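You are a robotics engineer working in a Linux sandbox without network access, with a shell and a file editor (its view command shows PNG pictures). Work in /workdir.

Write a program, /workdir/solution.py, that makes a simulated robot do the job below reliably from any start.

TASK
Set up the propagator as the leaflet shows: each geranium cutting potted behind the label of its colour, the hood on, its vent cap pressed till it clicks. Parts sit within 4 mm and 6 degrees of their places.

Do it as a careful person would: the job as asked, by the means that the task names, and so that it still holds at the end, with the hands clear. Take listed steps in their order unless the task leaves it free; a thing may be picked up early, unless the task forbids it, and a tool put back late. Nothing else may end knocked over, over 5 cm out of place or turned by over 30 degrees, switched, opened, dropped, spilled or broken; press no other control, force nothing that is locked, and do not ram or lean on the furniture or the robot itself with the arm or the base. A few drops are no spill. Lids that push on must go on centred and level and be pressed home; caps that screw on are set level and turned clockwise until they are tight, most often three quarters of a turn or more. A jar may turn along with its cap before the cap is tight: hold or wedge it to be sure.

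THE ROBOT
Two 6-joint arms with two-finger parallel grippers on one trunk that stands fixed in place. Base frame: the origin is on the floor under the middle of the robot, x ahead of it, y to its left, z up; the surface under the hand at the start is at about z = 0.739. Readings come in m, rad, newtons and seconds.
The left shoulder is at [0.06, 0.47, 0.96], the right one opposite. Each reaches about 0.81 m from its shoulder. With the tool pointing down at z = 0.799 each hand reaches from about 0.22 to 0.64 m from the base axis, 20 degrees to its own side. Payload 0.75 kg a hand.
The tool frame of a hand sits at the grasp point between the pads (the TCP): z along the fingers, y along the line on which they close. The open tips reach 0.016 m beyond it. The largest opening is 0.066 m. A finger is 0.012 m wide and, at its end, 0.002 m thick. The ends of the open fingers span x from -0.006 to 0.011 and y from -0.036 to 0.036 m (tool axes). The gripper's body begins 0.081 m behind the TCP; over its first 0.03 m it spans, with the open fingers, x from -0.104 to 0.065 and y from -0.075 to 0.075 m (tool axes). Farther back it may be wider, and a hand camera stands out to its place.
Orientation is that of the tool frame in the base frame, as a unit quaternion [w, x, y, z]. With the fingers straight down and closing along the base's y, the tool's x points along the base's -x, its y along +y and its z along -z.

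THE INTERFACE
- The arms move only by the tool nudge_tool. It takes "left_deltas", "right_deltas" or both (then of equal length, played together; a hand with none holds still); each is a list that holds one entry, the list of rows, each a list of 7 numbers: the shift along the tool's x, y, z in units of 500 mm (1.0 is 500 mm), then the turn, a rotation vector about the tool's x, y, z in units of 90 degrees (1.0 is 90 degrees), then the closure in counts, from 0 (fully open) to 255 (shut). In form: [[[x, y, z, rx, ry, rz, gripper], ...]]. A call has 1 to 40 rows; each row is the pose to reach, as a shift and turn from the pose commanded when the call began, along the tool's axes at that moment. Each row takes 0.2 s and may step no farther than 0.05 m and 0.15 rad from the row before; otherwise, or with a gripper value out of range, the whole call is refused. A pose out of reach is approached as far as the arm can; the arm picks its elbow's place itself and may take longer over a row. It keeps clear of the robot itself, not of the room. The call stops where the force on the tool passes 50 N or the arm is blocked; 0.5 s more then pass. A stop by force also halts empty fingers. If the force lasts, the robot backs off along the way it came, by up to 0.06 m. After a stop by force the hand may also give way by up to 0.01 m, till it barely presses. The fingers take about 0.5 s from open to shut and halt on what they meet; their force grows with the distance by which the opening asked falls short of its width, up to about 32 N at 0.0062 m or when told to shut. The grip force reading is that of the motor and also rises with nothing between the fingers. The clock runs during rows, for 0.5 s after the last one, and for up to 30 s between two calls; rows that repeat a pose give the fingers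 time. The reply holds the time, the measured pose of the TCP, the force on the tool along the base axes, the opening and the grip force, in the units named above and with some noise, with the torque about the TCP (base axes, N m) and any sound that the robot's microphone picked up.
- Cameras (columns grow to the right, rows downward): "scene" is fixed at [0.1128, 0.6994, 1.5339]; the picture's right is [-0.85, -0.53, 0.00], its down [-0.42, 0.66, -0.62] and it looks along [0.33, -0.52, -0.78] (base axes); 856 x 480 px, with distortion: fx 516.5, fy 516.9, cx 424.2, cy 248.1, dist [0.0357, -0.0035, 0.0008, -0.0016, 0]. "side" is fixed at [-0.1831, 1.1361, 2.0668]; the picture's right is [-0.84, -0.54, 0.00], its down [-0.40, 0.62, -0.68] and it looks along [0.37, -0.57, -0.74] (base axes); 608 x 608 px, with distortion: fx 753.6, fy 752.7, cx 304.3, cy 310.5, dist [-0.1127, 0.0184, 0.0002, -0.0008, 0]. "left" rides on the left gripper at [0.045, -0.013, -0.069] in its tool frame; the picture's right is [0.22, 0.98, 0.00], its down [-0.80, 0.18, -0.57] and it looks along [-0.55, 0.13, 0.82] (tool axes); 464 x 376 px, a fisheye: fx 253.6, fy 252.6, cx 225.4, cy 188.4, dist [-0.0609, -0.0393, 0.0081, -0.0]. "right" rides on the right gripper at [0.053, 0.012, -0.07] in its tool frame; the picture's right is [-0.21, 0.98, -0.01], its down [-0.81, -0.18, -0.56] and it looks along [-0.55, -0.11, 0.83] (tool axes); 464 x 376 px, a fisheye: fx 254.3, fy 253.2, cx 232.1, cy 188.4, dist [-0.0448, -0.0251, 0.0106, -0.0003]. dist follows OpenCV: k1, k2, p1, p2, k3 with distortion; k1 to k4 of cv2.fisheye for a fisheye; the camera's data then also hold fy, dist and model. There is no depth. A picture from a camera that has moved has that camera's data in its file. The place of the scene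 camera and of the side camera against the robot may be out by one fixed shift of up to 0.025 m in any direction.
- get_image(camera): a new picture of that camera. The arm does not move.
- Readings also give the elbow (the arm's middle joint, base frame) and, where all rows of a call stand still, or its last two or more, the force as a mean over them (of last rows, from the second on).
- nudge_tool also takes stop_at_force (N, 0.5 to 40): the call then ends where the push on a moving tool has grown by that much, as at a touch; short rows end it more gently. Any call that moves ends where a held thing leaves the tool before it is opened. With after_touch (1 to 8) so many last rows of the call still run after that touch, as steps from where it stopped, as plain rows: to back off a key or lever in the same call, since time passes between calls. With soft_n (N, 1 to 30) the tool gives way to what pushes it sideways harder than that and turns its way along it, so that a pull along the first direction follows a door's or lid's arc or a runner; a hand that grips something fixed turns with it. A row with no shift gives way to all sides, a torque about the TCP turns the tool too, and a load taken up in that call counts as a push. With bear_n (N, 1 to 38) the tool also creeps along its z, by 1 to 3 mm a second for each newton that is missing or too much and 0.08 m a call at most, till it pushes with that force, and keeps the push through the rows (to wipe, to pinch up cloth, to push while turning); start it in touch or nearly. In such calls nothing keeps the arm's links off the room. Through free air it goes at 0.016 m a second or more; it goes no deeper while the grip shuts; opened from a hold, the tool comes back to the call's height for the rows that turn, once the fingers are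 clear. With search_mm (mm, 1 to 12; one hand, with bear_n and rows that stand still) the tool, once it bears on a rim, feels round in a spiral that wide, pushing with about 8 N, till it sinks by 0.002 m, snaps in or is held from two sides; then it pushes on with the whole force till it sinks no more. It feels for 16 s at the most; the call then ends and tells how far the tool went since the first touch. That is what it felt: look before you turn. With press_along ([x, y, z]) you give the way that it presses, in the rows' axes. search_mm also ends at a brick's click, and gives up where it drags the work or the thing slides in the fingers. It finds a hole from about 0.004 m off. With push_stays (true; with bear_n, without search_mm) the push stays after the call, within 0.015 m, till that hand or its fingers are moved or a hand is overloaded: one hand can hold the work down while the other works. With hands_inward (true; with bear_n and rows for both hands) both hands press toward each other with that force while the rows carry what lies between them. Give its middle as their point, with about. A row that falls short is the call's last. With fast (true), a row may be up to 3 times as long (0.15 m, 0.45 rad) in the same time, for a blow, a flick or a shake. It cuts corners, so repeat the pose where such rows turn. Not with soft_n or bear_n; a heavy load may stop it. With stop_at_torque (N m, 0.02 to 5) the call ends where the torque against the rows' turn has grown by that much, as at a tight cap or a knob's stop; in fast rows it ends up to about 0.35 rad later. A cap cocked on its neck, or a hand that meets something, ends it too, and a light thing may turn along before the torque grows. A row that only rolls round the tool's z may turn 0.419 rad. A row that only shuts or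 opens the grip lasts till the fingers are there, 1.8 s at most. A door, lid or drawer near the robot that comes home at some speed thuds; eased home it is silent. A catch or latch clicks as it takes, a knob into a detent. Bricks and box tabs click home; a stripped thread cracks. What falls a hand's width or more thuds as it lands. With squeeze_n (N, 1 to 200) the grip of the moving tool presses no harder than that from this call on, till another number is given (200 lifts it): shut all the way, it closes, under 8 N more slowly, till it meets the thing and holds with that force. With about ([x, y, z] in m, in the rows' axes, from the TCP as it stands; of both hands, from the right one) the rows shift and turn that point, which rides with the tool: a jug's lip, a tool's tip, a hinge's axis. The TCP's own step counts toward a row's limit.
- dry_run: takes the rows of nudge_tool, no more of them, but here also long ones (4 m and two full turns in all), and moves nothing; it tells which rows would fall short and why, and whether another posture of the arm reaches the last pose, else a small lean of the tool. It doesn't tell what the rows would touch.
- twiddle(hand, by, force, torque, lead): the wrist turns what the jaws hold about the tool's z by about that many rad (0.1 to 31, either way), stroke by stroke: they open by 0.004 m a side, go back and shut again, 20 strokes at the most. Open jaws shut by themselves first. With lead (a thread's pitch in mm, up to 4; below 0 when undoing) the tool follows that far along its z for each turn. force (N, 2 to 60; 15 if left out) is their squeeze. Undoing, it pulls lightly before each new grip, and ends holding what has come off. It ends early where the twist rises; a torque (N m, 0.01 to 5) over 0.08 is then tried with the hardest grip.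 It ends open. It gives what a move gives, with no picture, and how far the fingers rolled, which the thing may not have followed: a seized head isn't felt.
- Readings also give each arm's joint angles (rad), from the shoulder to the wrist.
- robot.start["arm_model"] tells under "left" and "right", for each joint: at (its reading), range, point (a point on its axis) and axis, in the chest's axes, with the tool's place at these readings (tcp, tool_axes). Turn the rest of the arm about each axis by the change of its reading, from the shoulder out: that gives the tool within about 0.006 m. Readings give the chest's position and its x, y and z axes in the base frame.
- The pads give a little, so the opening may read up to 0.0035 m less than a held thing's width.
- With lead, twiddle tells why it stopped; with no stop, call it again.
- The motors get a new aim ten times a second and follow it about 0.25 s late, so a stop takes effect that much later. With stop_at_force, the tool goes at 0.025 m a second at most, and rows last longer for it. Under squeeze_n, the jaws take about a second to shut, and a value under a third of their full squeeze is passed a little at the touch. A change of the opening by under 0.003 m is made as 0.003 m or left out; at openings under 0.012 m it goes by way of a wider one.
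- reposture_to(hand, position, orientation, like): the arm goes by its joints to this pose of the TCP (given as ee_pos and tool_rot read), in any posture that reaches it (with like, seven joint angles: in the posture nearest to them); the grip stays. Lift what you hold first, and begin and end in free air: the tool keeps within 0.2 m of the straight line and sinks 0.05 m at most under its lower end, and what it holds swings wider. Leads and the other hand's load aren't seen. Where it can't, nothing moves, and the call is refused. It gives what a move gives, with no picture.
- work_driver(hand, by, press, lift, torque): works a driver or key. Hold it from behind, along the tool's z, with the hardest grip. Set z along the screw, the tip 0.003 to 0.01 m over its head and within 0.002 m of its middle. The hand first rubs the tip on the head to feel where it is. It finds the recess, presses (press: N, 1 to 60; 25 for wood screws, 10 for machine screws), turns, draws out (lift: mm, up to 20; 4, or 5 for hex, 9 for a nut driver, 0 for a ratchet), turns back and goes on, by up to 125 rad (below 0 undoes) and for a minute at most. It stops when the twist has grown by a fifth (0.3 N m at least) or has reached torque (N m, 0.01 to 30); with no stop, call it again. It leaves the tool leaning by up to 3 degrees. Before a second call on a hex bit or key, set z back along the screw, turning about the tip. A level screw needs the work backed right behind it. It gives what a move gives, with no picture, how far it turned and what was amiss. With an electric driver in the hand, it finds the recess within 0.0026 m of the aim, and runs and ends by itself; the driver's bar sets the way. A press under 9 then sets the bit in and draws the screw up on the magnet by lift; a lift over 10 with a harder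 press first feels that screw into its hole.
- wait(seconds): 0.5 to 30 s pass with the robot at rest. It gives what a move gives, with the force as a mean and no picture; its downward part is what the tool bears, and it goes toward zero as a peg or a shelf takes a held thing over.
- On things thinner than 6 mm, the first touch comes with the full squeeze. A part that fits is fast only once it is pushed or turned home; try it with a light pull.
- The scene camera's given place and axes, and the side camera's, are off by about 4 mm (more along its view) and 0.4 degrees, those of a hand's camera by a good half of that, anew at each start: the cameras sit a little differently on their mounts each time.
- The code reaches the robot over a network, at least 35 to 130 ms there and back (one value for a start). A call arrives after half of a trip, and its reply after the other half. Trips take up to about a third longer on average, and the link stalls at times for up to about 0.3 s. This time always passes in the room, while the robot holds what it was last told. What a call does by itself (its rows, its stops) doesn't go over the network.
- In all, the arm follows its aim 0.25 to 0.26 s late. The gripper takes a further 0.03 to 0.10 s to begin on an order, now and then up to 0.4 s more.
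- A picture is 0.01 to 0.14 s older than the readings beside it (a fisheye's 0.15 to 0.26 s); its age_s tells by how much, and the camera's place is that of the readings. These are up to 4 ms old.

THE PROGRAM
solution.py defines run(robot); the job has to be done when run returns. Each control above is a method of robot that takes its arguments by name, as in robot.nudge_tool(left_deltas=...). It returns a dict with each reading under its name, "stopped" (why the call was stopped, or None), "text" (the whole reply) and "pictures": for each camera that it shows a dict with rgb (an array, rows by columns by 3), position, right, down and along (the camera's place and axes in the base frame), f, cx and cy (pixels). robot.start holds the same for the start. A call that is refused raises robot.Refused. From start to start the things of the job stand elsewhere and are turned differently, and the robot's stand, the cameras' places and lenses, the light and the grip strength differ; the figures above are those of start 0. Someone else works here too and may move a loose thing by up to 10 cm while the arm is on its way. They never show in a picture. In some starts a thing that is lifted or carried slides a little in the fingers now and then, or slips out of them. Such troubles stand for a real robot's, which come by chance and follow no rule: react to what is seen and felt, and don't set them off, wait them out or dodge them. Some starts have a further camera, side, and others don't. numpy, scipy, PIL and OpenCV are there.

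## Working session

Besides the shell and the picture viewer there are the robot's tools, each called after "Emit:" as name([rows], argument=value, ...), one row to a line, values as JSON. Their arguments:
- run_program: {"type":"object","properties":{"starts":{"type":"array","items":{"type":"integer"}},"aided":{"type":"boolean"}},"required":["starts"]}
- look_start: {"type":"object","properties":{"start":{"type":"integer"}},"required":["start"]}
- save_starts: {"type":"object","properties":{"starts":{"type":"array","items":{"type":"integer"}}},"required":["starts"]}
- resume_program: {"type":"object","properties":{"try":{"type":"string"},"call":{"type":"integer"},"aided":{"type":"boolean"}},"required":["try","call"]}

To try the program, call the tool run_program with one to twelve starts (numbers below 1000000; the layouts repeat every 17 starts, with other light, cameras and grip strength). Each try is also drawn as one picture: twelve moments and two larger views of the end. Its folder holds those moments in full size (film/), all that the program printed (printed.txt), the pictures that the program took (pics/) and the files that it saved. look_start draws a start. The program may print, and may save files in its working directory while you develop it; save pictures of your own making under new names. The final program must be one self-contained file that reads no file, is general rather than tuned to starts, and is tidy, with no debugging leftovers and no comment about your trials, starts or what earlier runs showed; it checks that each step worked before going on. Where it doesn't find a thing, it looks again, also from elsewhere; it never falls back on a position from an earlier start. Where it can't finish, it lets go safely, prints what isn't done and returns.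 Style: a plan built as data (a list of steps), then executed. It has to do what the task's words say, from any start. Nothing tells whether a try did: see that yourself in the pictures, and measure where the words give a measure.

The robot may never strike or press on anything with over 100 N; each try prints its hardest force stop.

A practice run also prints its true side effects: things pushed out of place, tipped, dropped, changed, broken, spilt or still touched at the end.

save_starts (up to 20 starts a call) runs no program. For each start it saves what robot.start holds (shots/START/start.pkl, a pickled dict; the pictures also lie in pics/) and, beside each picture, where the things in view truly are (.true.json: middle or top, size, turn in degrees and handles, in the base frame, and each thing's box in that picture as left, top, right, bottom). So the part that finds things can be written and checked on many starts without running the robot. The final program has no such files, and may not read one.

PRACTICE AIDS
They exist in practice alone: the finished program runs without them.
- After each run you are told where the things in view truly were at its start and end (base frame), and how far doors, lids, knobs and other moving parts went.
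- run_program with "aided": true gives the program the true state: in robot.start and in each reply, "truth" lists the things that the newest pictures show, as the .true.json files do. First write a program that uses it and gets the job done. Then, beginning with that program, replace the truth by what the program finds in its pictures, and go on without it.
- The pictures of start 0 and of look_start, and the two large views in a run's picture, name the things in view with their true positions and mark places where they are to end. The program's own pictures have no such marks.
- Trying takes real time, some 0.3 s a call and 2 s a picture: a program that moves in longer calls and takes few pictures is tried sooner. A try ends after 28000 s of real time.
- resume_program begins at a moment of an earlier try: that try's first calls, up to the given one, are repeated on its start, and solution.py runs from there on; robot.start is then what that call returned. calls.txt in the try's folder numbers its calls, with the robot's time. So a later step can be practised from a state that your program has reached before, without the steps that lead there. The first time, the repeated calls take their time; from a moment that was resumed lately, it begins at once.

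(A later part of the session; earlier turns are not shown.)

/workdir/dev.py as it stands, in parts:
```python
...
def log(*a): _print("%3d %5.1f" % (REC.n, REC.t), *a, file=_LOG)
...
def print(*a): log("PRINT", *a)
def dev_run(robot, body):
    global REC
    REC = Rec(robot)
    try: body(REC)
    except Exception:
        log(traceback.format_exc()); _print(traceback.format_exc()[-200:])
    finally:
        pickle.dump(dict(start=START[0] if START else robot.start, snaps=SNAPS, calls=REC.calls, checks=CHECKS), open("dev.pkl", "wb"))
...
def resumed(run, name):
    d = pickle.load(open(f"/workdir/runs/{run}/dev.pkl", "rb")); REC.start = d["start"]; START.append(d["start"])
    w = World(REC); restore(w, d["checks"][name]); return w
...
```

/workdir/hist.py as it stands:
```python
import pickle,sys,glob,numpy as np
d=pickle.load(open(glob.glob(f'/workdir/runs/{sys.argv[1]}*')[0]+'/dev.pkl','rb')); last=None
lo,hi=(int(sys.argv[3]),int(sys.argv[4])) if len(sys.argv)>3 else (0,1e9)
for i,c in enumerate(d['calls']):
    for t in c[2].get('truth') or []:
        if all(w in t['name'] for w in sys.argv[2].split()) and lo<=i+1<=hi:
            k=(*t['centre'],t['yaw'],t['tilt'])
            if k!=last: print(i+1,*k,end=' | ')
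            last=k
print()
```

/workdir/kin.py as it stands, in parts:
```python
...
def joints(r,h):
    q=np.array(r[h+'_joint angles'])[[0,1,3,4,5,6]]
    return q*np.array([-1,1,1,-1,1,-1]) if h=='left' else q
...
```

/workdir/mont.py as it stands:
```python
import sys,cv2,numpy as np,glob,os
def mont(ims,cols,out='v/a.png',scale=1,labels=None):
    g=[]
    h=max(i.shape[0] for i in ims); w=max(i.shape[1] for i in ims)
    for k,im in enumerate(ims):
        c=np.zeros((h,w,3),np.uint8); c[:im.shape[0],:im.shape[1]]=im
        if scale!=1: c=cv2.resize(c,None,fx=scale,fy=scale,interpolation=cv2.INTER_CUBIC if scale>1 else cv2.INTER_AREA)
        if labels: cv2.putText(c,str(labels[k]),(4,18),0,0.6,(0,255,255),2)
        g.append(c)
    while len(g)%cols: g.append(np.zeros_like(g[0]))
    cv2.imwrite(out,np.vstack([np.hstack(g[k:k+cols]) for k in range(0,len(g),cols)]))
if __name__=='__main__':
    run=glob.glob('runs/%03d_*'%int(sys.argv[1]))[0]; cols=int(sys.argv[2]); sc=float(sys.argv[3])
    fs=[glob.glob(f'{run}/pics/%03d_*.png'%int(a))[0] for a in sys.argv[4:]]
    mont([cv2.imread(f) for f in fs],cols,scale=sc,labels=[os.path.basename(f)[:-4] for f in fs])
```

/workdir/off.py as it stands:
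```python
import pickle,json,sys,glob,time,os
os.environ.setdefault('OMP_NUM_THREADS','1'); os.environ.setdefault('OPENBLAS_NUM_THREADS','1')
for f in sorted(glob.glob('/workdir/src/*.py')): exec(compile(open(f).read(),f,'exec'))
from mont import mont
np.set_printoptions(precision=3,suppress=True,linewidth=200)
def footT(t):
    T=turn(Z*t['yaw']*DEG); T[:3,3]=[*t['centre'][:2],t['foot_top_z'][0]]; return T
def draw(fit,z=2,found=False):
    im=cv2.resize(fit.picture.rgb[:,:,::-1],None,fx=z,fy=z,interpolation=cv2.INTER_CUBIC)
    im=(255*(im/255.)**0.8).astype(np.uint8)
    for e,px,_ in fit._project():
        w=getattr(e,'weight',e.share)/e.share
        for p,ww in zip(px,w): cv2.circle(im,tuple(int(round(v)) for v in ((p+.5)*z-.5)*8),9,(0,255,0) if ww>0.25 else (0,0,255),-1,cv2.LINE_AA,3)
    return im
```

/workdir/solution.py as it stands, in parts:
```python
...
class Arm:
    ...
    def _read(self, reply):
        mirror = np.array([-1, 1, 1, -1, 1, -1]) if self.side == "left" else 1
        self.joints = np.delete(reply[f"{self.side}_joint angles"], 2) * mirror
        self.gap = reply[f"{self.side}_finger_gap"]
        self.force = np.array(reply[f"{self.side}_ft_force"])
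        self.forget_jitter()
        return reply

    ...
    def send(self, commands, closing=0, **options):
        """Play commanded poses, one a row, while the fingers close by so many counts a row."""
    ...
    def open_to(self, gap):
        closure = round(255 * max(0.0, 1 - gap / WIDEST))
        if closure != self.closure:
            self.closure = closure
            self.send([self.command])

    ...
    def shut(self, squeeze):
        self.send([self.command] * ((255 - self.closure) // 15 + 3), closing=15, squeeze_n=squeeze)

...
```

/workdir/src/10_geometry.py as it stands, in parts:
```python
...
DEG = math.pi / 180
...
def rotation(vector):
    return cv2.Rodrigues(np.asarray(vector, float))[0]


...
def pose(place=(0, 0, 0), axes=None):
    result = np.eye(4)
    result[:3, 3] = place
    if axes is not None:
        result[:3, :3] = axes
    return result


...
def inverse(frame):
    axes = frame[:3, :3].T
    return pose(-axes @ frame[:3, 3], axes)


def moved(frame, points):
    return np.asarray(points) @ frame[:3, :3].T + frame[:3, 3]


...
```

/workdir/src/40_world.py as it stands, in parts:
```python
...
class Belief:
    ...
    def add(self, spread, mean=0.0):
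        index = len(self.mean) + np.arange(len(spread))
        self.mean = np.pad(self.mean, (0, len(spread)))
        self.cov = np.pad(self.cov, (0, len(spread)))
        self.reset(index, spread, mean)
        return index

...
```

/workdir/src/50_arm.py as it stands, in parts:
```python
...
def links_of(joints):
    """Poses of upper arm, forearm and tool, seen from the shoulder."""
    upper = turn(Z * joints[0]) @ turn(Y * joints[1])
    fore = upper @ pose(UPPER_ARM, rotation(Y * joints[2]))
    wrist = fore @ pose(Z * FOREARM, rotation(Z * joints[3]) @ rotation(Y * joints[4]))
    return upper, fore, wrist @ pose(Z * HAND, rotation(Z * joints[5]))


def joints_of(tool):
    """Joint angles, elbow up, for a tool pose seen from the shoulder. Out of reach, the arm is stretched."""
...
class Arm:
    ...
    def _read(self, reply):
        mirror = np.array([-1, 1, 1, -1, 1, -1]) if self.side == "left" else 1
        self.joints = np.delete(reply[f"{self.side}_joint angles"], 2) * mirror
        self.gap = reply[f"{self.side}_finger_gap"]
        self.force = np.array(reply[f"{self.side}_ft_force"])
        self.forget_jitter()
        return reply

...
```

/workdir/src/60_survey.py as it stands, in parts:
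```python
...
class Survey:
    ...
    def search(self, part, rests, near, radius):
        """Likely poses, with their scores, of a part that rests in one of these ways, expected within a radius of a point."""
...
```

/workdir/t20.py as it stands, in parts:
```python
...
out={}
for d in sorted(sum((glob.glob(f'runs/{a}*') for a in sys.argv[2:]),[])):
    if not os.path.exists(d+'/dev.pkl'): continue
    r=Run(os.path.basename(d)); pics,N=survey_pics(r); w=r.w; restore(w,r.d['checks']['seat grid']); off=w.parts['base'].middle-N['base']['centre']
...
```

```bash
cd /workdir && cat lr.sh; python hist.py 019_start20 "red plant label" | tail -8; sh lr.sh 019_start27 430 482 | cut -c1-170 | tail -75
```

```text
#!/bin/bash
# lr.sh RUN firstcall lastcall [grep] [width]
sed 's/  */ /g;s/^ //' /workdir/runs/$1*/log.txt | awk -v a=$2 -v b=$3 '$1>=a&&$1<=b' | grep -E "${4:-.}" | cut -d' ' -f1,3- | cut -c1-${5:-150}
1 0.605 0.401 0.782 -133.0 0 | 401 0.639 0.382 0.751 -122.0 95 | 
461 SHOWS white cutting True -1.00
461 COLOUR red label 0.22
461 SHOWS red label False -1.00
461 SHOWS pink label True 0.83
461 COLOUR purple label 0.22
461 SHOWS purple label False -1.00
461 SHOWS white label True 0.71
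462 move l [532.3 307.3 140.9] miss [-0.2 0.3 -0.4 0.2 -0. -0.2] F [-9.4 3. 0. ]
463 look#135 l base n5 0.91 err[-0.7 -1.9 1.3] yaw0 tilt 0/0
463 COLOUR red cutting 1.00
463 SHOWS red cutting True -1.00
463 COLOUR purple cutting 0.22
463 SHOWS purple cutting False -1.00
463 SHOWS red label True 0.69
463 COLOUR purple label 0.22
463 SHOWS purple label False -1.00
464 move l [453.3 31.2 140. ] miss [-0.1 1. -0.4 -0.3 0.1 -0.2] F [-9.8 11.7 -1.8]
465 look#136 l base n7 0.93 err[-0.7 -2.7 1.2] yaw0 tilt 0/0
465 COLOUR purple cutting 1.00
465 SHOWS purple cutting True -1.00
465 SHOWS purple label True 0.69
465 SEAT grid True [ 0.1 -0.3 0.6] 0 err[-1. -2.8 2. ] yaw-0 tilt 0/0
465 SEAT grid True [ 0.1 -0.3 0.6] 0 err[-1. -2.8 2. ] yaw-0 tilt 0/0
465 SEAT purple pot True [ 0.3 -0. 0.3] 0 err[-1.3 -3. 2. ] yaw0 tilt 0/0
465 SEAT purple pot True [ 0.3 -0. 0.3] 0 err[-1.3 -3. 2. ] yaw0 tilt 0/0
465 SEAT pink pot True [0. 0.9 0.2] 1 err[-1.1 -2.8 2.1] yaw0 tilt 1/0
465 SEAT pink pot True [0. 0.9 0.2] 1 err[-1.1 -2.8 2.1] yaw0 tilt 1/0
465 SEAT white pot True [0.1 0.9 0.1] 1 err[-0.7 -2.8 2.2] yaw0 tilt 1/0
465 SEAT white pot True [0.1 0.9 0.1] 1 err[-0.7 -2.8 2.2] yaw0 tilt 1/0
465 SEAT red pot True [-0.4 0.8 0.2] 1 err[-1.2 -2.5 2.5] yaw0 tilt 1/0
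465 SEAT red pot True [-0.4 0.8 0.2] 1 err[-1.2 -2.5 2.5] yaw0 tilt 1/0
465 SEAT red cutting True [ 0. -0. -0.] 1 err[ 0.5 -3.7 2.4] yaw0 tilt 1/0
465 SEAT red cutting True [ 0. -0. -0.] 1 err[ 0.5 -3.7 2.4] yaw0 tilt 1/0
465 SEAT white cutting True [0. 0. 0.] 1 err[-0. 0.4 2.1] yaw0 tilt 1/0
465 SEAT white cutting True [0. 0. 0.] 1 err[-0. 0.4 2.1] yaw0 tilt 1/0
465 SEAT pink cutting True [ 0. -0. 0.] 1 err[ 0.5 -2.8 2. ] yaw0 tilt 1/0
465 SEAT pink cutting True [ 0. -0. 0.] 1 err[ 0.5 -2.8 2. ] yaw0 tilt 1/0
465 SEAT purple cutting True [ 0. 0. -0.] 0 err[-2.4 -0. 2. ] yaw0 tilt 0/0
465 SEAT purple cutting True [ 0. 0. -0.] 0 err[-2.4 -0. 2. ] yaw0 tilt 0/0
465 SEAT purple label True [ 0.2 0.9 -0.2] 0 err[-1.2 -2.9 1.2] yaw1 tilt 0/1
465 SEAT purple label True [ 0.2 0.9 -0.2] 0 err[-1.2 -2.9 1.2] yaw1 tilt 0/1
465 SEAT white label True [ 0.3 -2. -2.9] 0 err[-1.9 -2.5 -1.2] yaw-1 tilt 0/5
465 SEAT white label True [ 0.3 -2. -2.9] 0 err[-1.9 -2.5 -1.2] yaw-1 tilt 0/5
465 SEAT pink label True [-0.4 0.9 0.8] 1 err[-1. -2.4 2.4] yaw1 tilt 1/0
465 SEAT pink label True [-0.4 0.9 0.8] 1 err[-1. -2.4 2.4] yaw1 tilt 1/0
465 SEAT red label True [0. 0.4 0.4] 0 err[-1. -1.7 2.3] yaw-0 tilt 0/0
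465 SEAT red label True [0. 0.4 0.4] 0 err[-1. -1.7 2.3] yaw-0 tilt 0/0
465 === CHECKPOINT seat hood
465 ROUTE hood 21.1 ('left', 50, 0, False) 4s
466 move l [569. 92.5 143.8] miss [ 3.8 -2.3 5.7 -0.2 -0.6 0.7] F [ 8.5 -9.9 -3. ]
467 look#137 l hood n1 0.71 err[ 0.9 -3.1 0.8] yaw-0 tilt 0/0
469 move l [646.2 82.7 139.2] miss [ -1.4 1.3 -10. 0.7 0.8 0. ] F [-10.3 9.5 2. ]
470 look#138 l hood n1 0.57 err[ 0. -3.4 0.8] yaw0 tilt 0/0
471 move l [674.3 79. 114.8] miss [ 0.6 1.1 -3.3 0.3 0. 0.3] F [-13.2 12. 0.6]
472 look#139 l hood n1 0.70 err[-0. -3.2 0.8] yaw0 tilt 0/0
473 move l [684.2 78.2 106.4] miss [-0.9 0.7 1.3 0.1 0. 0. ] F [-13.9 11.6 2.5]
474 move l [691. 77.5 100.6] miss [-0.7 -1.1 -1.1 -0.2 -0.2 -0.1] F [-14. 11.7 2.5]
475 shut gap 47.8
476 move l [691.5 77.9 137.6] miss [ -1.9 3. -19. 0.8 1.7 0.5] F [ 4.2 -4.7 -9.7]
477 look#140 l hood n1 0.64 err[-0.6 -2. 1.6] yaw1 tilt 2/2
478 TEXT nudge_tool stopped in row 7 (left hand): the arm was blocked; the commanded pose is now the measured one
478 move l [689.2 81.2 250.1] miss [ -5.8 3.5 -135.7 1.7 2.5 -0.2] F [ 2.5 -1.7 -0.5]
478 PRINT seat hood: the left arm was stopped: stopped in row 7 (left hand): the arm was blocked; the commanded pose is now the measured one
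479 TEXT nudge_tool stopped in row 6 (left hand): the arm was blocked; the commanded pose is now the measured one
479 move l [682.8 85.1 255.8] miss [ -3.6 3.7 -156.5 -0. 1.7 1.1] F [ 8.9 -7. 0.4]
479 PRINT seat hood: the left arm was stopped: stopped in row 6 (left hand): the arm was blocked; the commanded pose is now the measured one
480 TEXT nudge_tool stopped in row 7 (left hand): the arm was blocked; the commanded pose is now the measured one
480 move l [678.8 89. 256.6] miss [ -3.8 2. -141.7 1.8 1.3 -0.5] F [-13. 11. -1.7]
480 PRINT seat hood: the left arm was stopped: stopped in row 7 (left hand): the arm was blocked; the commanded pose is now the measured one
481 TEXT nudge_tool stopped in row 5 (left hand): the arm was blocked; the commanded pose is now the measured one
481 move l [674.6 91.3 261.5] miss [ -3.5 1.2 -159.9 -0.9 0.9 1.1] F [10.3 -8.7 1.3]
481 PRINT seat hood: the left arm was stopped: stopped in row 5 (left hand): the arm was blocked; the commanded pose is now the measured one
482 TEXT nudge_tool stopped in row 10 (left hand): the arm was blocked; the commanded pose is now the measured one
482 move l [670.9 92.5 259.7] miss [ -5.8 4.5 -112.1 2.1 1.7 -0.8] F [-9.6 8.1 -3.4]
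482 PRINT seat hood: the left arm was stopped: stopped in row 10 (left hand): the arm was blocked; the commanded pose is now the measured one
```

View /workdir/runs/019_start27/film.png

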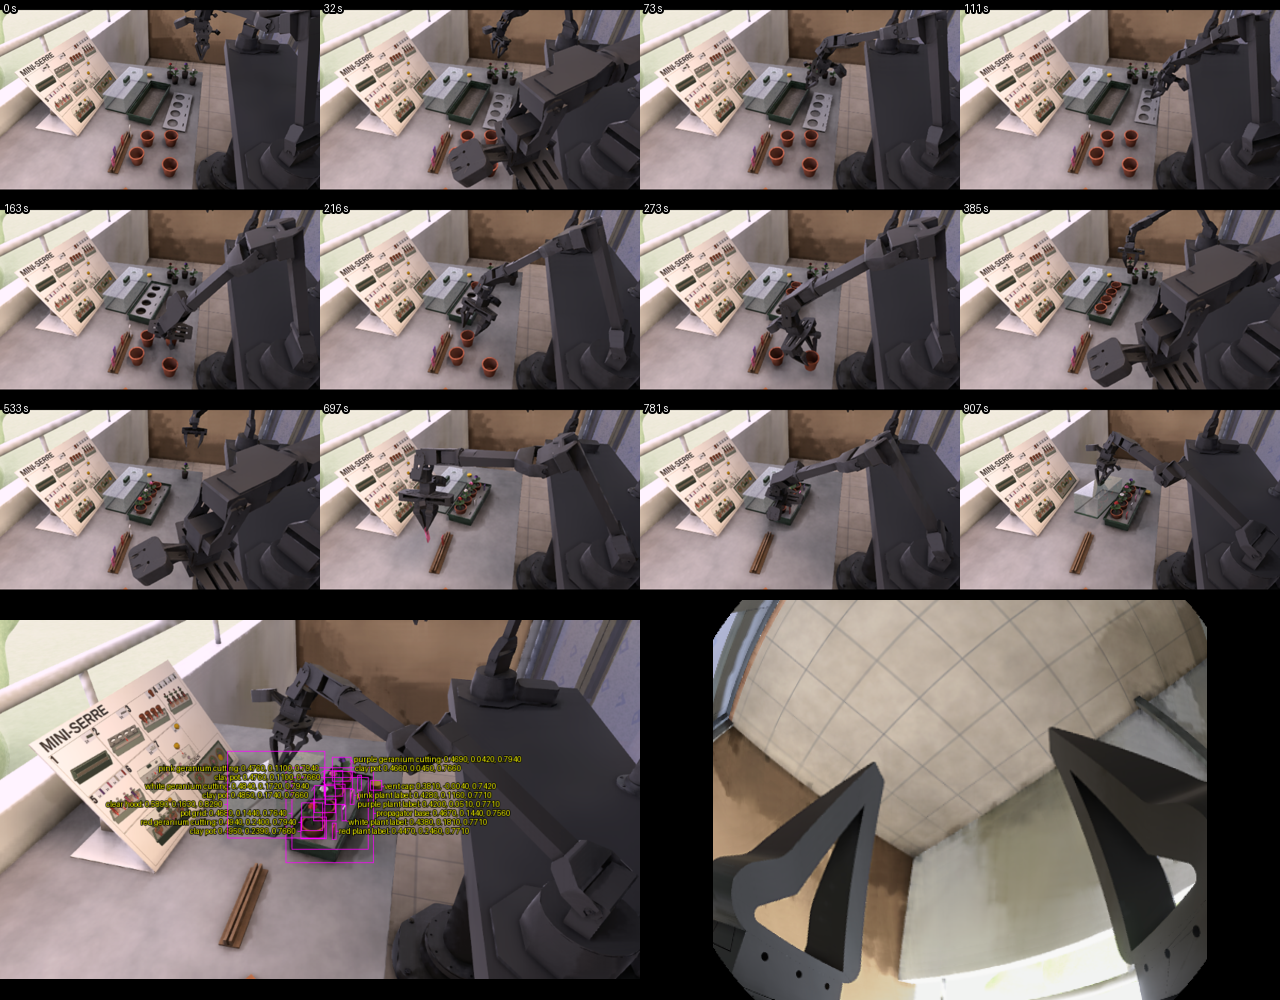

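```bash
cd /workdir && cat > t21.py <<'E'
import sys,glob,pickle,re,numpy as np
exec(open('off.py').read()) if False else None
from off import *
for d in sorted(sum((glob.glob(f'runs/{a}*') for a in sys.argv[1:]),[])):
    try: D=pickle.load(open(d+'/dev.pkl','rb'))
    except Exception: continue
    L=[re.sub(' +',' ',l.strip()).replace('[ ','[') for l in open(d+'/log.txt')]
    side=None
    for i,l in enumerate(L):
        if 'ROUTE' in l: side=re.search("'(left|right)', (\d+)",l) if 'ROUTE hood' in l else None
        if side and 'shut gap' in l:
            n=int(l.split()[0]); s=side[1]; o=[]
            for k in (n,n+1,n+3):
                r=D['calls'][k-1][2]
                if s+'_ee_pos' not in r: continue
                p=np.array(r[s+'_ee_pos'])-[.06,.47 if s=='left' else -.47,.96]; q=np.array(r[s+'_joint angles'])
                o.append('r%.3f z%.3f q%.2f %.2f'%(np.hypot(*p[:2]),p[2],q[1],q[3]))
            m=[re.search(r'miss \[(\S+) (\S+) (\S+)',x) for x in L[i+1:i+7] if ' move ' in x]
            print(d[5:],s[0],side[2],' | '.join(o),[x[3] for x in m][:2]); side=None
E
python t21.py 015 016 017 019
```

```text
015_start21 l 28 r0.613 z-0.094 q0.72 1.21 | r0.612 z-0.064 q0.68 1.18 | r0.462 z-0.005 q0.12 1.88 ['-11.1', '6.4']
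015_start29 l 21 r0.598 z-0.100 q0.73 1.17 | r0.594 z-0.071 q0.70 1.12 | r0.443 z-0.015 q0.14 1.83 ['-10.3', '5.']
015_start34 l 50 r0.719 z-0.107 q1.10 0.69 | r0.718 z-0.074 q1.06 0.66 | r0.543 z-0.027 q0.37 1.76 ['-7.7', '0.8']
016_start22 l 28 r0.608 z-0.100 q0.74 1.19 | r0.608 z-0.062 q0.70 1.14 | r0.472 z-0.017 q0.20 1.80 ['-2.', '3.1']
017_start18 l 55 r0.705 z-0.101 q1.16 0.58 | r0.703 z-0.075 q1.12 0.56 | r0.530 z-0.012 q0.36 1.76 ['-14.5', '7.5']
017_start19 l 50 r0.713 z-0.126 q1.13 0.66 | r0.711 z-0.095 q1.09 0.64 | r0.583 z-0.042 q0.51 1.56 ['-10.4', '2.']
017_start20 l 45 r0.689 z-0.100 q1.03 0.74 | r0.689 z-0.072 q1.01 0.67 | r0.656 z-0.047 q0.91 0.74 ['-11.8', '-26.5']
017_start24 l 40 r0.684 z-0.099 q0.89 0.99 | r0.683 z-0.069 q0.86 0.94 | r0.545 z-0.020 q0.35 1.68 ['-9.9', '0.2']
017_start25 l 40 r0.691 z-0.105 q1.02 0.77 | r0.689 z-0.069 q0.98 0.73 | r0.578 z-0.021 q0.50 1.45 ['-5.', '3.8']
017_start30 l 55 r0.727 z-0.095 q1.07 0.75 | r0.726 z-0.064 q1.03 0.72 | r0.579 z-0.008 q0.49 1.56 ['-9.', '3.5']
017_start31 l 65 r0.762 z-0.114 q1.16 0.70 | r0.762 z-0.080 q1.10 0.70 | r0.761 z0.014 q1.03 0.50 ['-6.9', '-10.6']
019_start23 l 28 r0.638 z-0.111 q0.92 0.90 | r0.638 z-0.079 q0.89 0.83 | r0.632 z0.040 q0.91 0.40 ['-8.5', '-1.6']
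019_start26 l 28 r0.628 z-0.110 q0.78 1.15 | r0.628 z-0.077 q0.75 1.10 | r0.628 z0.037 q0.70 0.81 ['-8.4', '-3.7']
019_start27 l 50 r0.734 z-0.115 q1.20 0.50 | r0.731 z-0.094 q1.19 0.44 | r0.724 z-0.099 q1.19 0.43 ['-19.', '-135.7']
019_start28 l 21 r0.591 z-0.103 q0.71 1.22 | r0.591 z-0.069 q0.68 1.15 | r0.591 z0.046 q0.64 0.85 ['-6.6', '-1.3']
019_start30 l 55 r0.727 z-0.096 q1.08 0.74 | r0.726 z-0.068 q1.04 0.72 | r0.720 z0.057 q0.99 0.40 ['-10.3', '1.5']
019_start31 l 65 r0.766 z-0.112 q1.19 0.65 | r0.766 z-0.080 q1.13 0.65 | r0.763 z0.039 q1.05 0.40 ['-6.6', '0.']
019_start33 l 14 r0.579 z-0.112 q0.75 1.15 | r0.577 z-0.076 q0.70 1.11 | r0.578 z0.037 q0.68 0.77 ['-3.3', '-0.7']/workdir/t21.py:10: SyntaxWarning: invalid escape sequence '\d'
  if 'ROUTE' in l: side=re.search("'(left|right)', (\d+)",l) if 'ROUTE hood' in l else None
```

```bash
cd /workdir && cat > t22.py <<'E'
import sys,pickle,numpy as np
np.set_printoptions(precision=3,suppress=True,linewidth=200)
D=pickle.load(open(f'runs/{sys.argv[1]}/dev.pkl','rb')); s=sys.argv[4] if len(sys.argv)>4 else 'left'
for k in range(int(sys.argv[2]),int(sys.argv[3])+1):
    n,kw,r=D['calls'][k-1]
    if s+'_ee_pos' in r: print(k,n[:5],'t%.1f'%r['t'],len(kw.get(s+'_deltas',[[]])[0]),np.array(r[s+'_ee_pos']),np.array(r[s+'_joint angles'])[[1,3,5]],r[s+'_ft_force'],r[s+'_ft_torque'],(r['stopped'] or '')[11:50])
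E
python t22.py 019_start27 473 493; cat runs/019_start27/printed.txt | head -20; python - <<'E'
import pickle
D=pickle.load(open('/workdir/runs/019_start27/dev.pkl','rb'))
print(D['calls'][477][2]['text'][:1500])
E
```

```text
473 nudge t865.6 7 [0.672 0.079 0.853] [1.129 0.618 0.723] [-13.9, 11.6, 2.5] [-0.07, -0.14, -0.1] 
474 nudge t867.8 8 [0.679 0.077 0.846] [1.196 0.513 0.744] [-14.0, 11.7, 2.5] [-0.09, -0.16, -0.07] 
475 nudge t872.7 19 [0.681 0.079 0.845] [1.203 0.504 0.747] [-8.7, 8.2, 2.6] [0.01, 0.06, -0.02] 
476 nudge t875.6 11 [0.679 0.081 0.866] [1.192 0.44  0.838] [4.2, -4.7, -9.7] [-0.07, -0.18, -0.12] 
478 nudge t877.6 15 [0.673 0.086 0.861] [1.192 0.431 0.888] [2.5, -1.7, -0.5] [0.05, 0.2, 0.11] row 7 (left hand): the arm was blocked;
479 nudge t879.4 16 [0.669 0.088 0.847] [1.197 0.456 0.89 ] [8.9, -7.0, 0.4] [-0.46, 0.14, 0.04] row 6 (left hand): the arm was blocked;
480 nudge t881.3 17 [0.666 0.091 0.863] [1.189 0.408 0.967] [-13.0, 11.0, -1.7] [-0.02, -0.01, -0.03] row 7 (left hand): the arm was blocked;
481 nudge t882.9 16 [0.662 0.093 0.849] [1.175 0.473 0.934] [10.3, -8.7, 1.3] [-0.68, -0.07, 0.02] row 5 (left hand): the arm was blocked;
482 nudge t885.5 18 [0.657 0.097 0.895] [1.15  0.356 1.093] [-9.6, 8.1, -3.4] [-0.07, -0.1, -0.08] row 10 (left hand): the arm was blocked
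483 nudge t887.1 14 [0.649 0.102 0.86 ] [1.169 0.412 1.086] [3.1, -2.7, -1.3] [-0.09, 0.18, 0.09] row 5 (left hand): the force on the too
484 nudge t889.4 18 [0.642 0.106 0.857] [1.169 0.405 1.14 ] [12.0, -10.4, 2.2] [-0.82, 0.27, -0.03] row 9 (left hand): the force on the too
485 nudge t891.7 19 [0.636 0.11  0.88 ] [1.15  0.358 1.234] [4.0, -3.7, -2.2] [0.06, 0.16, 0.06] row 9 (left hand): the arm was blocked;
486 nudge t893.3 19 [0.63  0.115 0.861] [1.143 0.424 1.22 ] [8.5, -6.3, 1.5] [-0.53, 0.35, -0.06] row 5 (left hand): the force on the too
487 nudge t895.3 19 [0.625 0.12  0.878] [1.133 0.384 1.299] [-12.6, 10.1, -3.1] [-0.02, -0.11, -0.05] row 7 (left hand): the arm was blocked;
488 nudge t896.9 17 [0.621 0.122 0.862] [1.129 0.435 1.276] [9.9, -7.5, 2.7] [-0.47, 0.39, -0.07] row 5 (left hand): the force on the too
489 nudge t899.1 18 [0.614 0.125 0.907] [1.103 0.333 1.408] [-10.8, 8.3, -4.1] [-0.11, -0.19, -0.07] row 9 (left hand): the arm was blocked;
490 nudge t900.4 14 [0.608 0.13  0.868] [1.112 0.431 1.368] [-12.3, 9.1, -4.1] [-0.03, -0.14, -0.07] row 4 (left hand): the force on the too
491 nudge t902.6 20 [0.601 0.137 0.87 ] [1.105 0.438 1.414] [-10.9, 9.2, -5.0] [-0.14, -0.16, -0.04] row 8 (left hand): the force on the too
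492 nudge t904.8 19 [0.593 0.142 0.875] [1.122 0.379 1.506] [-8.9, 7.3, -6.0] [-0.2, -0.17, -0.07] row 8 (left hand): the arm was blocked;
493 nudge t906.8 18 [0.588 0.146 0.886] [1.126 0.333 1.576] [6.9, -5.1, -2.4] [0.1, 0.05, 0.07] row 7 (left hand): the arm was blocked;
t: 877.6
left_ee_pos: [0.6733, 0.0856, 0.8607]
left_tool_rot: [0.391, 0.065, 0.918, -0.002]
left_ft_force: [2.5, -1.7, -0.5]
left_ft_torque: [0.05, 0.2, 0.11]
left_finger_gap: 0.0478
left_finger_force: 32.6
left_joint angles: [0.672, 1.192, 0.0, 0.431, -0.548, 0.888, 0.742]
left_elbow: [0.295, 0.283, 1.0149]
right_ee_pos: [0.3158, -0.6762, 1.0163]
right_tool_rot: [0.015, 0.287, 0.958, -0.002]
right_ft_force: [-2.4, 2.5, -1.5]
right_ft_torque: [-0.15, -0.11, -0.02]
right_finger_gap: 0.066
right_finger_force: 0.1
right_joint angles: [-0.682, -0.108, 0.0, 1.843, 0.007, 1.379, -0.103]
right_elbow: [0.081, -0.4869, 1.265]
left joints allow a turn about the tool's z of: [3.665, -2.269]
chest position: [0.0001, 0.0, 0.96]
chest axes: [[1.0, 0.0, -0.0001], [0.0, 1.0, 0.0], [0.0001, 0.0, 1.0]]
stops so far: 1
stopped in row 7 (left hand): the arm was blocked; the commanded pose is now the measured one
```

```bash
cd /workdir && grep -n "ROUTE hood" runs/017_start20/log.txt; python hist.py 019_start27 "clear hood"; python hist.py 019_start27 "propagator base"; ls runs/019_start27/film
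```

```text
190:160 275.3 ROUTE hood 14.5 ('left', 45, 0, False) 4s
544:443 776.7 ROUTE hood 14.4 ('left', 45, 0, False) 5s
1 0.688 0.081 0.789 -96.0 0 | 475 0.689 0.081 0.789 -96.0 0 | 476 0.685 0.084 0.809 -96.0 2 | 478 0.677 0.09 0.805 -96.0 5 | 479 0.676 0.091 0.79 -95.0 1 | 480 0.672 0.096 0.807 -95.0 3 | 481 0.668 0.096 0.792 -94.0 1 | 482 0.66 0.102 0.838 -96.0 4 | 483 0.653 0.109 0.803 -96.0 5 | 484 0.647 0.113 0.8 -96.0 5 | 485 0.639 0.12 0.823 -97.0 7 | 486 0.634 0.124 0.805 -96.0 6 | 487 0.628 0.131 0.821 -97.0 8 | 488 0.625 0.132 0.805 -96.0 7 | 489 0.616 0.136 0.85 -96.0 7 | 490 0.611 0.142 0.812 -97.0 8 | 491 0.604 0.149 0.813 -97.0 9 | 492 0.595 0.157 0.818 -98.0 11 | 493 0.589 0.163 0.829 -98.0 13 | 
1 0.55 0.129 0.756 -97.0 0 | 68 0.547 0.13 0.756 -97.0 0 | 69 0.546 0.13 0.756 -97.0 0 | 70 0.548 0.13 0.756 -97.0 0 | 360 0.548 0.131 0.756 -97.0 0 | 387 0.548 0.13 0.756 -97.0 0 | 388 0.549 0.131 0.756 -97.0 0 | 420 0.549 0.13 0.756 -98.0 0 | 482 0.547 0.13 0.756 -98.0 0 | 483 0.534 0.132 0.756 -97.0 0 | 484 0.53 0.133 0.756 -96.0 0 | 485 0.523 0.134 0.756 -97.0 0 | 486 0.518 0.135 0.756 -97.0 0 | 487 0.511 0.136 0.756 -96.0 0 | 488 0.51 0.137 0.756 -96.0 0 | 489 0.502 0.138 0.756 -99.0 0 | 490 0.489 0.14 0.756 -98.0 0 | 491 0.485 0.141 0.756 -97.0 0 | 492 0.477 0.142 0.756 -97.0 0 | 493 0.467 0.144 0.756 -98.0 0 | 
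00_0s.png
01_32s.png
02_73s.png
03_111s.png
04_163s.png
05_216s.png
06_273s.png
07_385s.png
08_533s.png
09_697s.png
10_781s.png
11_907s.png
```

```bash
cd /workdir && cat > t23.py <<'E'
import sys,glob,pickle,numpy as np
from off import *
def series(run,s='left'):
    D=pickle.load(open(f'{run}/dev.pkl','rb')); st=D['start']; sh=pose(np.add(st['chest position'],st['arm_model'][s]['point'][1])); mir=np.array([-1,1,1,-1,1,-1]) if s=='left' else 1
    J=lambda r:np.delete(r[s+'_joint angles'],2)*mir
    cmd=sh@links_of(J(st))[2]; out=[]; pq=J(st)
    for k,(n,kw,r) in enumerate(D['calls'],1):
        if s+'_deltas' not in kw: continue
        if 'bear_n' in kw or r['stopped']: break
        row=np.array(kw[s+'_deltas'][0][-1]); cmd=cmd@pose(row[:3]*.5,rotation(row[3:6]*90*DEG))
        q=J(r); c=joints_of(inverse(sh)@cmd); L=links_of(q); ax=L[0][:3,1]
        tau=ax@(np.cross(L[2][:3,3],r[s+'_ft_force'])+r[s+'_ft_torque'])
        rad=np.array([np.cos(q[0]),np.sin(q[0]),0]); 
        G=9.81*(0.8*rad@moved(L[0],np.array([.02,0,.26]))+.73*rad@moved(L[1],Z*.18)+.97*rad@moved(L[2],-Z*.12))
        out.append([k,r['t'],q[1]-c[1],tau,G,q[1]-pq[1],rad@L[2][:3,3],r[s+'_finger_gap'],r[s+'_finger_force']]); pq=q
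    return np.array(out)
if __name__=='__main__':
  np.set_printoptions(precision=3,suppress=True,linewidth=200)
  for d in sorted(sum((glob.glob(f'runs/{a}*') for a in sys.argv[1:]),[])):
    try: A=series(d)
    except Exception as e: continue
    if len(A)<50: continue
    M=np.c_[A[:,2],-A[:,4],np.ones(len(A))]; x=np.linalg.lstsq(M,A[:,3],rcond=None)[0]; res=A[:,3]-M@x
    hood=(abs(A[:,7]-.048)<.004)&(A[:,8]>20); up=A[:,5]<-0.004; dn=A[:,5]>0.004
    fu=np.polyfit(A[up&~hood,4],A[up&~hood,3],1); fd=np.polyfit(A[dn&~hood,4],A[dn&~hood,3],1)
    i=np.where(hood&up)[0][:2]
    print(d[5:],'kp,g,c',x.round(2),'sd%.2f'%res.std(),'fric up',fu.round(2),'dn',fd.round(2),*['| G%.1f tau%.1f res%.1f m%.2f'%(A[j,4],A[j,3],res[j],(A[j,3]-np.polyval(fu,A[j,4]))/A[j,6]/9.81) for j in i])
E
python t23.py 015 016 017 019
```

```text
015_start21 kp,g,c [63.23 -0.11 -2.03] sd1.06 fric up [ 0.18 -0.47] dn [ 0.17 -2.19] | G9.6 tau5.1 res2.4 m0.65 | G6.1 tau-0.3 res0.9 m-0.21
015_start29 kp,g,c [68.97 -0.12 -2.03] sd1.00 fric up [ 0.18 -0.42] dn [ 0.15 -1.99] | G9.7 tau4.4 res1.5 m0.52 | G6.2 tau-0.7 res0.4 m-0.33
015_start34 kp,g,c [59.9   0.   -1.34] sd1.22 fric up [0.07 0.07] dn [ 0.12 -1.65] | G11.3 tau4.5 res1.8 m0.52 | G7.6 tau-1.0 res-0.6 m-0.30
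016_start18 kp,g,c [59.72 -0.07 -1.59] sd1.07 fric up [ 0.08 -0.03] dn [ 0.09 -1.46]
016_start22 kp,g,c [62.86 -0.06 -1.47] sd0.93 fric up [ 0.21 -0.55] dn [ 0.12 -1.84] | G9.7 tau3.2 res1.0 m0.28 | G6.6 tau-1.2 res-0.1 m-0.44
016_start24 kp,g,c [53.27  0.04 -0.65] sd1.04 fric up [0.1  0.16] dn [ 0.04 -1.1 ]
016_start31 kp,g,c [39.4   0.06 -0.5 ] sd1.05 fric up [0.01 0.45] dn [-0.   -0.72]
017_start18 kp,g,c [71.87  0.07 -0.8 ] sd1.13 fric up [ 0.1 -0.1] dn [-0.09 -0.15] | G11.3 tau3.0 res0.5 m0.29 | G7.4 tau-0.4 res0.6 m-0.20
017_start19 kp,g,c [41.22  0.03 -0.52] sd1.17 fric up [ 0.12 -0.23] dn [ 0.06 -1.07] | G11.3 tau4.0 res2.1 m0.42 | G8.5 tau-0.2 res0.3 m-0.17
017_start20 kp,g,c [50.2   0.02 -0.67] sd0.96 fric up [ 0.11 -0.2 ] dn [-0.01 -0.52] | G11.1 tau4.7 res2.1 m0.55
017_start24 kp,g,c [57.16  0.06 -0.57] sd1.15 fric up [-0.04  0.97] dn [-0.02 -0.56] | G10.6 tau4.0 res1.6 m0.53 | G7.6 tau-0.2 res0.4 m-0.15
017_start25 kp,g,c [55.74  0.03 -0.77] sd1.11 fric up [ 0.17 -0.36] dn [-0.01 -0.59] | G11.0 tau3.8 res1.8 m0.34 | G8.6 tau-0.5 res0.2 m-0.29
017_start27 kp,g,c [26.15  0.12  0.43] sd1.08 fric up [0.06 0.2 ] dn [-0.18  1.06]
017_start30 kp,g,c [78.64  0.05 -1.16] sd1.36 fric up [ 0.15 -0.42] dn [-0.13  0.2 ] | G11.2 tau4.6 res2.0 m0.48 | G8.4 tau-1.0 res0.2 m-0.33
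017_start31 kp,g,c [43.45  0.13  0.08] sd1.24 fric up [-0.04  0.94] dn [-0.13  0.31] | G11.5 tau3.9 res2.6 m0.45 | G11.4 tau1.5 res2.5 m0.14
017_start33 kp,g,c [54.88  0.05 -0.66] sd1.02 fric up [ 0.13 -0.4 ] dn [-0.1   0.07]
019_start20 kp,g,c [51.98 -0.02 -0.98] sd1.00 fric up [ 0.14 -0.27] dn [ 0.1  -1.25]
019_start23 kp,g,c [57.5  -0.12 -1.88] sd1.07 fric up [ 0.19 -0.27] dn [ 0.22 -2.45] | G10.6 tau3.8 res1.1 m0.33 | G8.6 tau0.3 res-1.7 m-0.19
019_start26 kp,g,c [63.63 -0.01 -1.22] sd1.11 fric up [ 0.14 -0.01] dn [ 0.07 -1.28] | G10.0 tau4.3 res1.2 m0.47 | G9.9 tau3.3 res3.4 m0.31
019_start27 kp,g,c [59.9   0.02 -1.01] sd1.10 fric up [ 0.23 -0.51] dn [-0.13  0.37] | G11.6 tau6.3 res2.5 m0.58
019_start28 kp,g,c [64.37 -0.22 -2.79] sd1.19 fric up [ 0.27 -1.12] dn [ 0.23 -2.74] | G9.6 tau3.8 res1.2 m0.39 | G9.5 tau3.0 res3.9 m0.26
019_start30 kp,g,c [55.03  0.02 -0.84] sd1.12 fric up [ 0.16 -0.39] dn [-0.02 -0.37] | G11.2 tau3.8 res1.6 m0.33 | G11.1 tau2.5 res0.3 m0.15
019_start31 kp,g,c [54.84  0.16  0.19] sd1.24 fric up [-0.07  1.55] dn [-0.12  0.24] | G11.6 tau4.1 res2.3 m0.45 | G11.5 tau2.3 res0.3 m0.21
019_start33 kp,g,c [69.6  -0.05 -1.56] sd1.07 fric up [ 0.22 -0.53] dn [ 0.04 -1.3 ] | G9.6 tau2.8 res0.3 m0.21 | G9.6 tau2.6 res3.2 m0.18
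```

```bash
cd /workdir && cat > t24.py <<'E'
from t23 import *
np.set_printoptions(precision=3,suppress=True,linewidth=200)
A=series('runs/019_start27'); print(A[-4:])
D=pickle.load(open('runs/019_start27/dev.pkl','rb')); s='left'; st=D['start']; sh=pose(np.add(st['chest position'],st['arm_model'][s]['point'][1])); mir=np.array([-1,1,1,-1,1,-1])
J=lambda r:np.delete(r[s+'_joint angles'],2)*mir
import re
for k in (479,480,481,482,483,484,485,493):
    n,kw,r=D['calls'][k-1]; q0=J(D['calls'][k-2][2]); c0=sh@links_of(q0)[2]; i=int(re.search(r'row (\d+)',r['stopped'])[1])
    C=[c0@pose(np.array(row[:3])*.5,rotation(np.array(row[3:6])*90*DEG)) for row in kw[s+'_deltas'][0]]
    print(k,i,r['stopped'][30:45],'dq2',[int(1000*(joints_of(inverse(sh)@c)-q0)[1]) for c in C[:i]],'dz',[int(1000*(c-c0)[2,3]) for c in C[:i]],'got',(1000*(J(r)-q0))[[1,2,4]].round(),'dt%.1f'%(r['t']-D['calls'][k-2][2]['t']))
for d in sorted(glob.glob('runs/01[579]*')):
    try: A=series(d)
    except Exception: continue
    j=A[:,2].argmax(); print(d[5:],'maxlag %.0f mrad %.0f mm tau %.1f'%(A[j,2]*1e3,A[j,2]*A[j,6]*1e3,A[j,3]),end='; ')
E
python t24.py
```

```text
[[473.    865.6    -0.003  -0.041  11.43    0.057   0.721   0.066   0.1  ]
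 [474.    867.8    -0.004   0.074  11.576   0.067   0.729   0.066   0.   ]
 [475.    872.7     0.003  -0.462  11.587   0.007   0.729   0.048  32.5  ]
 [476.    875.6     0.083   6.268  11.583  -0.011   0.726   0.048  32.6  ]]
479 6 the arm was blo dq2 [-6, -63, -96, -121, -126, -140] dz [21, 53, 84, 88, 103, 114] got [ 5. 25.  2.] dt1.8
480 7 the arm was blo dq2 [-9, -63, -91, -105, -131, -134, -145] dz [18, 52, 87, 98, 103, 117, 128] got [ -8. -48.  77.] dt1.9
481 5 the arm was blo dq2 [-19, -77, -117, -122, -140] dz [15, 45, 75, 90, 101] got [-14.  65. -33.] dt1.6
482 10  the arm was bl dq2 [-8, -60, -88, -100, -124, -126, -131, -155, -178, -196] dz [17, 52, 86, 97, 102, 116, 127, 134, 147, 163] got [ -25. -117.  159.] dt2.6
483 5 the force on th dq2 [-46, -45, -107, -143, -164] dz [16, 30, 61, 91, 107] got [19. 56. -7.] dt1.6
484 9 the force on th dq2 [-19, -77, -118, -40, -100, -138, -164, -188, -207] dz [18, 46, 74, 39, 69, 98, 111, 124, 140] got [ 0. -7. 54.] dt2.3
485 9 the arm was blo dq2 [-19, -78, -118, -39, -99, -137, -163, -188, -209] dz [14, 43, 73, 38, 67, 96, 107, 120, 136] got [-19. -47.  94.] dt2.3
493 7 the arm was blo dq2 [-18, -79, -117, -140, -157, -174, -201] dz [14, 43, 72, 85, 100, 112, 115] got [  4. -46.  70.] dt2.0
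015_start21 maxlag 62 mrad 43 mm tau 3.7; 015_start29 maxlag 61 mrad 42 mm tau 2.9; 015_start34 maxlag 67 mrad 48 mm tau 4.5; 017_start18 maxlag 56 mrad 39 mm tau 3.0; 017_start19 maxlag 68 mrad 48 mm tau 4.0; 017_start20 maxlag 69 mrad 47 mm tau 4.7; 017_start24 maxlag 63 mrad 43 mm tau 4.0; 017_start25 maxlag 55 mrad 31 mm tau 2.7; 017_start27 maxlag 52 mrad 33 mm tau 0.5; 017_start30 maxlag 55 mrad 40 mm tau 4.6; 017_start31 maxlag 61 mrad 46 mm tau 3.9; 017_start33 maxlag 54 mrad 32 mm tau 2.6; 019_start20 maxlag 57 mrad 38 mm tau 3.3; 019_start23 maxlag 59 mrad 37 mm tau 1.5; 019_start26 maxlag 67 mrad 42 mm tau 4.3; 019_start27 maxlag 83 mrad 61 mm tau 6.3; 019_start28 maxlag 52 mrad 30 mm tau 3.8; 019_start30 maxlag 60 mrad 43 mm tau 2.5; 019_start31 maxlag 67 mrad 51 mm tau 2.3; 019_start33 maxlag 54 mrad 37 mm tau 3.7; 
```

```bash
cd /workdir && cat > ex10.py <<'E'
def body(robot):
    w = resumed("019_start27", "seat hood"); a = w.arms["left"]; r0 = robot.r.start; a._read(r0)
    D = pickle.load(open("/workdir/runs/019_start27/dev.pkl", "rb"))
    cmd = a.command
    for n, kw, r in D["calls"][465:475]:
        if "left_deltas" in kw:
            row = np.array(kw["left_deltas"][0][-1]); cmd = cmd @ pose(row[:3] * .5, rotation(row[3:6] * 90 * DEG))
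    a.command = cmd; a.closure = 255; q0 = a.joints.copy()
    def go(d2, d3, rows=3):
        q = q0 + [0, d2, d3, 0, 0, 0]
        r = a.send([a.shoulder @ links_of(q)[2]] * rows); L = links_of(a.joints)
        tau = L[0][:3, 1] @ (np.cross(L[2][:3, 3], r["left_ft_force"]) + r["left_ft_torque"])
        log("cmd %d %d got" % (d2 * 1000, d3 * 1000), (a.joints - q0)[1:3] * 1000, "tau %.2f" % tau, r["stopped"])
        return r["stopped"]
    go(-0.03, -0.04); go(-0.05, -0.07)
    for d in np.arange(0.06, 0.3, 0.01):
        if go(-d, -0.07): break
def run(robot): dev_run(robot, body)
E
cat src/*.py dev.py ex10.py > solution.py
```

```text
(no output)
```

Emit:
resume_program(try="019_start27", call=475, aided=true)

```text
start 27: the program ran to its end; ended at 887 s after 11 calls; force stops 0; side effects: cut hood is still touched; picture: runs/020_start27/film.png
truly, at the start (base frame, m): propagator base middle [0.55, 0.129, 0.756], turned -97.0 degrees; pot grid middle [0.407, 0.144, 0.737], turned -92.0 degrees; clay pot middle [0.41, 0.352, 0.759], turned -81.0 degrees; red geranium cutting middle [0.5, -0.144, 0.782], turned -102.0 degrees; red plant label middle [0.589, 0.413, 0.768], turned 92.0 degrees; clay pot middle [0.392, 0.48, 0.759], turned -84.0 degrees; white geranium cutting middle [0.363, -0.103, 0.782], turned -72.0 degrees; white plant label middle [0.578, 0.355, 0.768], turned 101.0 degrees; clay pot middle [0.5, 0.374, 0.759], turned -87.0 degrees; pink geranium cutting middle [0.464, -0.091, 0.782], turned -57.0 degrees; pink plant label middle [0.585, 0.509, 0.768], turned 92.0 degrees; clay pot middle [0.515, 0.463, 0.759], turned -105.0 degrees; purple geranium cutting middle [0.417, -0.165, 0.782], turned -74.0 degrees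; purple plant label middle [0.597, 0.468, 0.768], turned 94.0 degrees; clear hood middle [0.688, 0.081, 0.789], turned -96.0 degrees; vent cap middle [0.627, -0.131, 0.742], turned -46.0 degrees
truly, at the end (base frame, m): propagator base middle [0.549, 0.13, 0.756], turned -98.0 degrees; pot grid middle [0.549, 0.13, 0.764], turned -97.0 degrees; clay pot middle [0.548, 0.031, 0.766], turned -44.0 degrees; red geranium cutting middle [0.572, 0.227, 0.794], turned -124.0 degrees; red plant label middle [0.527, 0.231, 0.771], turned 83.0 degrees; clay pot middle [0.565, 0.161, 0.766], turned 59.0 degrees; white geranium cutting middle [0.564, 0.158, 0.794], turned 11.0 degrees; white plant label middle [0.517, 0.167, 0.771], turned 83.0 degrees; clay pot middle [0.557, 0.096, 0.766], turned 166.0 degrees; pink geranium cutting middle [0.555, 0.096, 0.794], turned 12.0 degrees; pink plant label middle [0.51, 0.102, 0.771], turned -98.0 degrees; clay pot middle [0.574, 0.226, 0.766], turned -23.0 degrees; purple geranium cutting middle [0.549, 0.028, 0.794], turned -107.0 degrees; purple plant label middle [0.502, 0.037, 0.771], turned 82.0 degrees; clear hood middle [0.695, 0.074, 0.81], turned -96.0 degrees; vent cap middle [0.381, -0.004, 0.742], turned 13.0 degrees
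```

```bash
cd /workdir; cut -c1-150 runs/020_start27/log.txt
```

```text
  1 874.4 cmd -30 -40 got [ -2. -10.] tau 2.64 None
  2 875.6 cmd -50 -70 got [ -9. -54.] tau 3.94 None
  3 876.8 cmd -60 -70 got [ -4. -41.] tau 3.96 None
  4 878.0 cmd -69 -70 got [ -6. -26.] tau 6.16 None
  5 879.2 cmd -79 -70 got [ -7. -41.] tau 5.48 None
  6 880.5 cmd -89 -70 got [ -7. -40.] tau 6.85 None
  7 881.7 cmd -99 -70 got [ -7. -41.] tau 7.87 None
  8 883.0 cmd -109 -70 got [ -6. -33.] tau 7.74 None
  9 884.4 cmd -119 -70 got [ -6. -35.] tau 7.31 None
 10 885.6 cmd -129 -70 got [ -7. -41.] tau 9.60 None
 11 886.7    TEXT nudge_tool stopped in row 3 (left hand): the arm was blocked; the commanded pose is now the measured one
 11 886.7 cmd -139 -70 got [ -6. -41.] tau 1.11 stopped in row 3 (left hand): the arm was blocked; the commanded pose is now the measured one
```

```bash
cd /workdir
cat > ex10.py <<'E'
def body(robot):
    w = resumed("019_start27", "seat hood"); a = w.arms["left"]; r0 = robot.r.start; a._read(r0)
    D = pickle.load(open("/workdir/runs/019_start27/dev.pkl", "rb"))
    cmd = a.command
    for n, kw, r in D["calls"][465:475]:
        if "left_deltas" in kw:
            row = np.array(kw["left_deltas"][0][-1]); cmd = cmd @ pose(row[:3] * .5, rotation(row[3:6] * 90 * DEG))
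    a.command = cmd; a.closure = 255; T0 = links_of(a.joints)[2]
    def G(q):
        L = links_of(q); rad = np.array([np.cos(q[0]), np.sin(q[0]), 0])
        return 9.81*(0.8*rad@moved(L[0],np.array([.02,0,.26]))+.73*rad@moved(L[1],Z*.18)+.97*rad@moved(L[2],-Z*.12))
    def go(q0, d2, d3=-0.015, rows=2):
        r = a.send([a.shoulder @ links_of(q0 + [0, d2, d3, 0, 0, 0])[2]] * rows); return (a.joints - q0)[1]
    def test(q0, name):
        o = []
        for d in (0.04, 0.055, 0.07, 0.085, 0.1, 0.115):
            o.append(go(q0, -d))
            if o[-1] < -0.025: break
        log(name, "G%.2f" % G(q0), "q%.2f %.2f" % tuple(q0[1:3]), np.array(o) * 1000); go(q0, -0.005)
    q0 = joints_of(T0); a.open_to(0.066); test(q0, "empty"); a.shut(32); test(q0, "hood")
    for y in (0.03, 0.06, 0.09, 0.12, 0.15):
        q0 = joints_of(pose(Y * y) @ T0); test(q0, "hood y%.2f" % y)
def run(robot): dev_run(robot, body)
E
cat src/*.py dev.py ex10.py > solution.py
```

```text
(no output)
```

Emit:
resume_program(try="019_start27", call=475, aided=true)

```text
start 27: the program ran to its end; ended at 927 s after 47 calls; force stops 0; side effects: cut hood is still touched; picture: runs/021_start27/film.png
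truly, at the start (base frame, m): propagator base middle [0.55, 0.129, 0.756], turned -97.0 degrees; pot grid middle [0.407, 0.144, 0.737], turned -92.0 degrees; clay pot middle [0.41, 0.352, 0.759], turned -81.0 degrees; red geranium cutting middle [0.5, -0.144, 0.782], turned -102.0 degrees; red plant label middle [0.589, 0.413, 0.768], turned 92.0 degrees; clay pot middle [0.392, 0.48, 0.759], turned -84.0 degrees; white geranium cutting middle [0.363, -0.103, 0.782], turned -72.0 degrees; white plant label middle [0.578, 0.355, 0.768], turned 101.0 degrees; clay pot middle [0.5, 0.374, 0.759], turned -87.0 degrees; pink geranium cutting middle [0.464, -0.091, 0.782], turned -57.0 degrees; pink plant label middle [0.585, 0.509, 0.768], turned 92.0 degrees; clay pot middle [0.515, 0.463, 0.759], turned -105.0 degrees; purple geranium cutting middle [0.417, -0.165, 0.782], turned -74.0 degrees; purple plant label middle [0.597, 0.468, 0.768], turned 94.0 degrees; clear hood middle [0.688, 0.081, 0.789], turned -96.0 degrees; vent cap middle [0.627, -0.131, 0.742], turned -46.0 degrees
truly, at the end (base frame, m): propagator base middle [0.549, 0.13, 0.756], turned -98.0 degrees; pot grid middle [0.549, 0.13, 0.764], turned -97.0 degrees; clay pot middle [0.548, 0.031, 0.766], turned -44.0 degrees; red geranium cutting middle [0.572, 0.227, 0.794], turned -124.0 degrees; red plant label middle [0.527, 0.231, 0.771], turned 83.0 degrees; clay pot middle [0.565, 0.161, 0.766], turned 59.0 degrees; white geranium cutting middle [0.564, 0.158, 0.794], turned 11.0 degrees; white plant label middle [0.517, 0.167, 0.771], turned 83.0 degrees; clay pot middle [0.557, 0.096, 0.766], turned 166.0 degrees; pink geranium cutting middle [0.555, 0.096, 0.794], turned 12.0 degrees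; pink plant label middle [0.51, 0.102, 0.771], turned -98.0 degrees; clay pot middle [0.574, 0.226, 0.766], turned -23.0 degrees; purple geranium cutting middle [0.549, 0.028, 0.794], turned -107.0 degrees; purple plant label middle [0.502, 0.037, 0.771], turned 82.0 degrees; clear hood middle [0.691, 0.23, 0.789], turned -96.0 degrees; vent cap middle [0.381, -0.004, 0.742], turned 13.0 degrees
```

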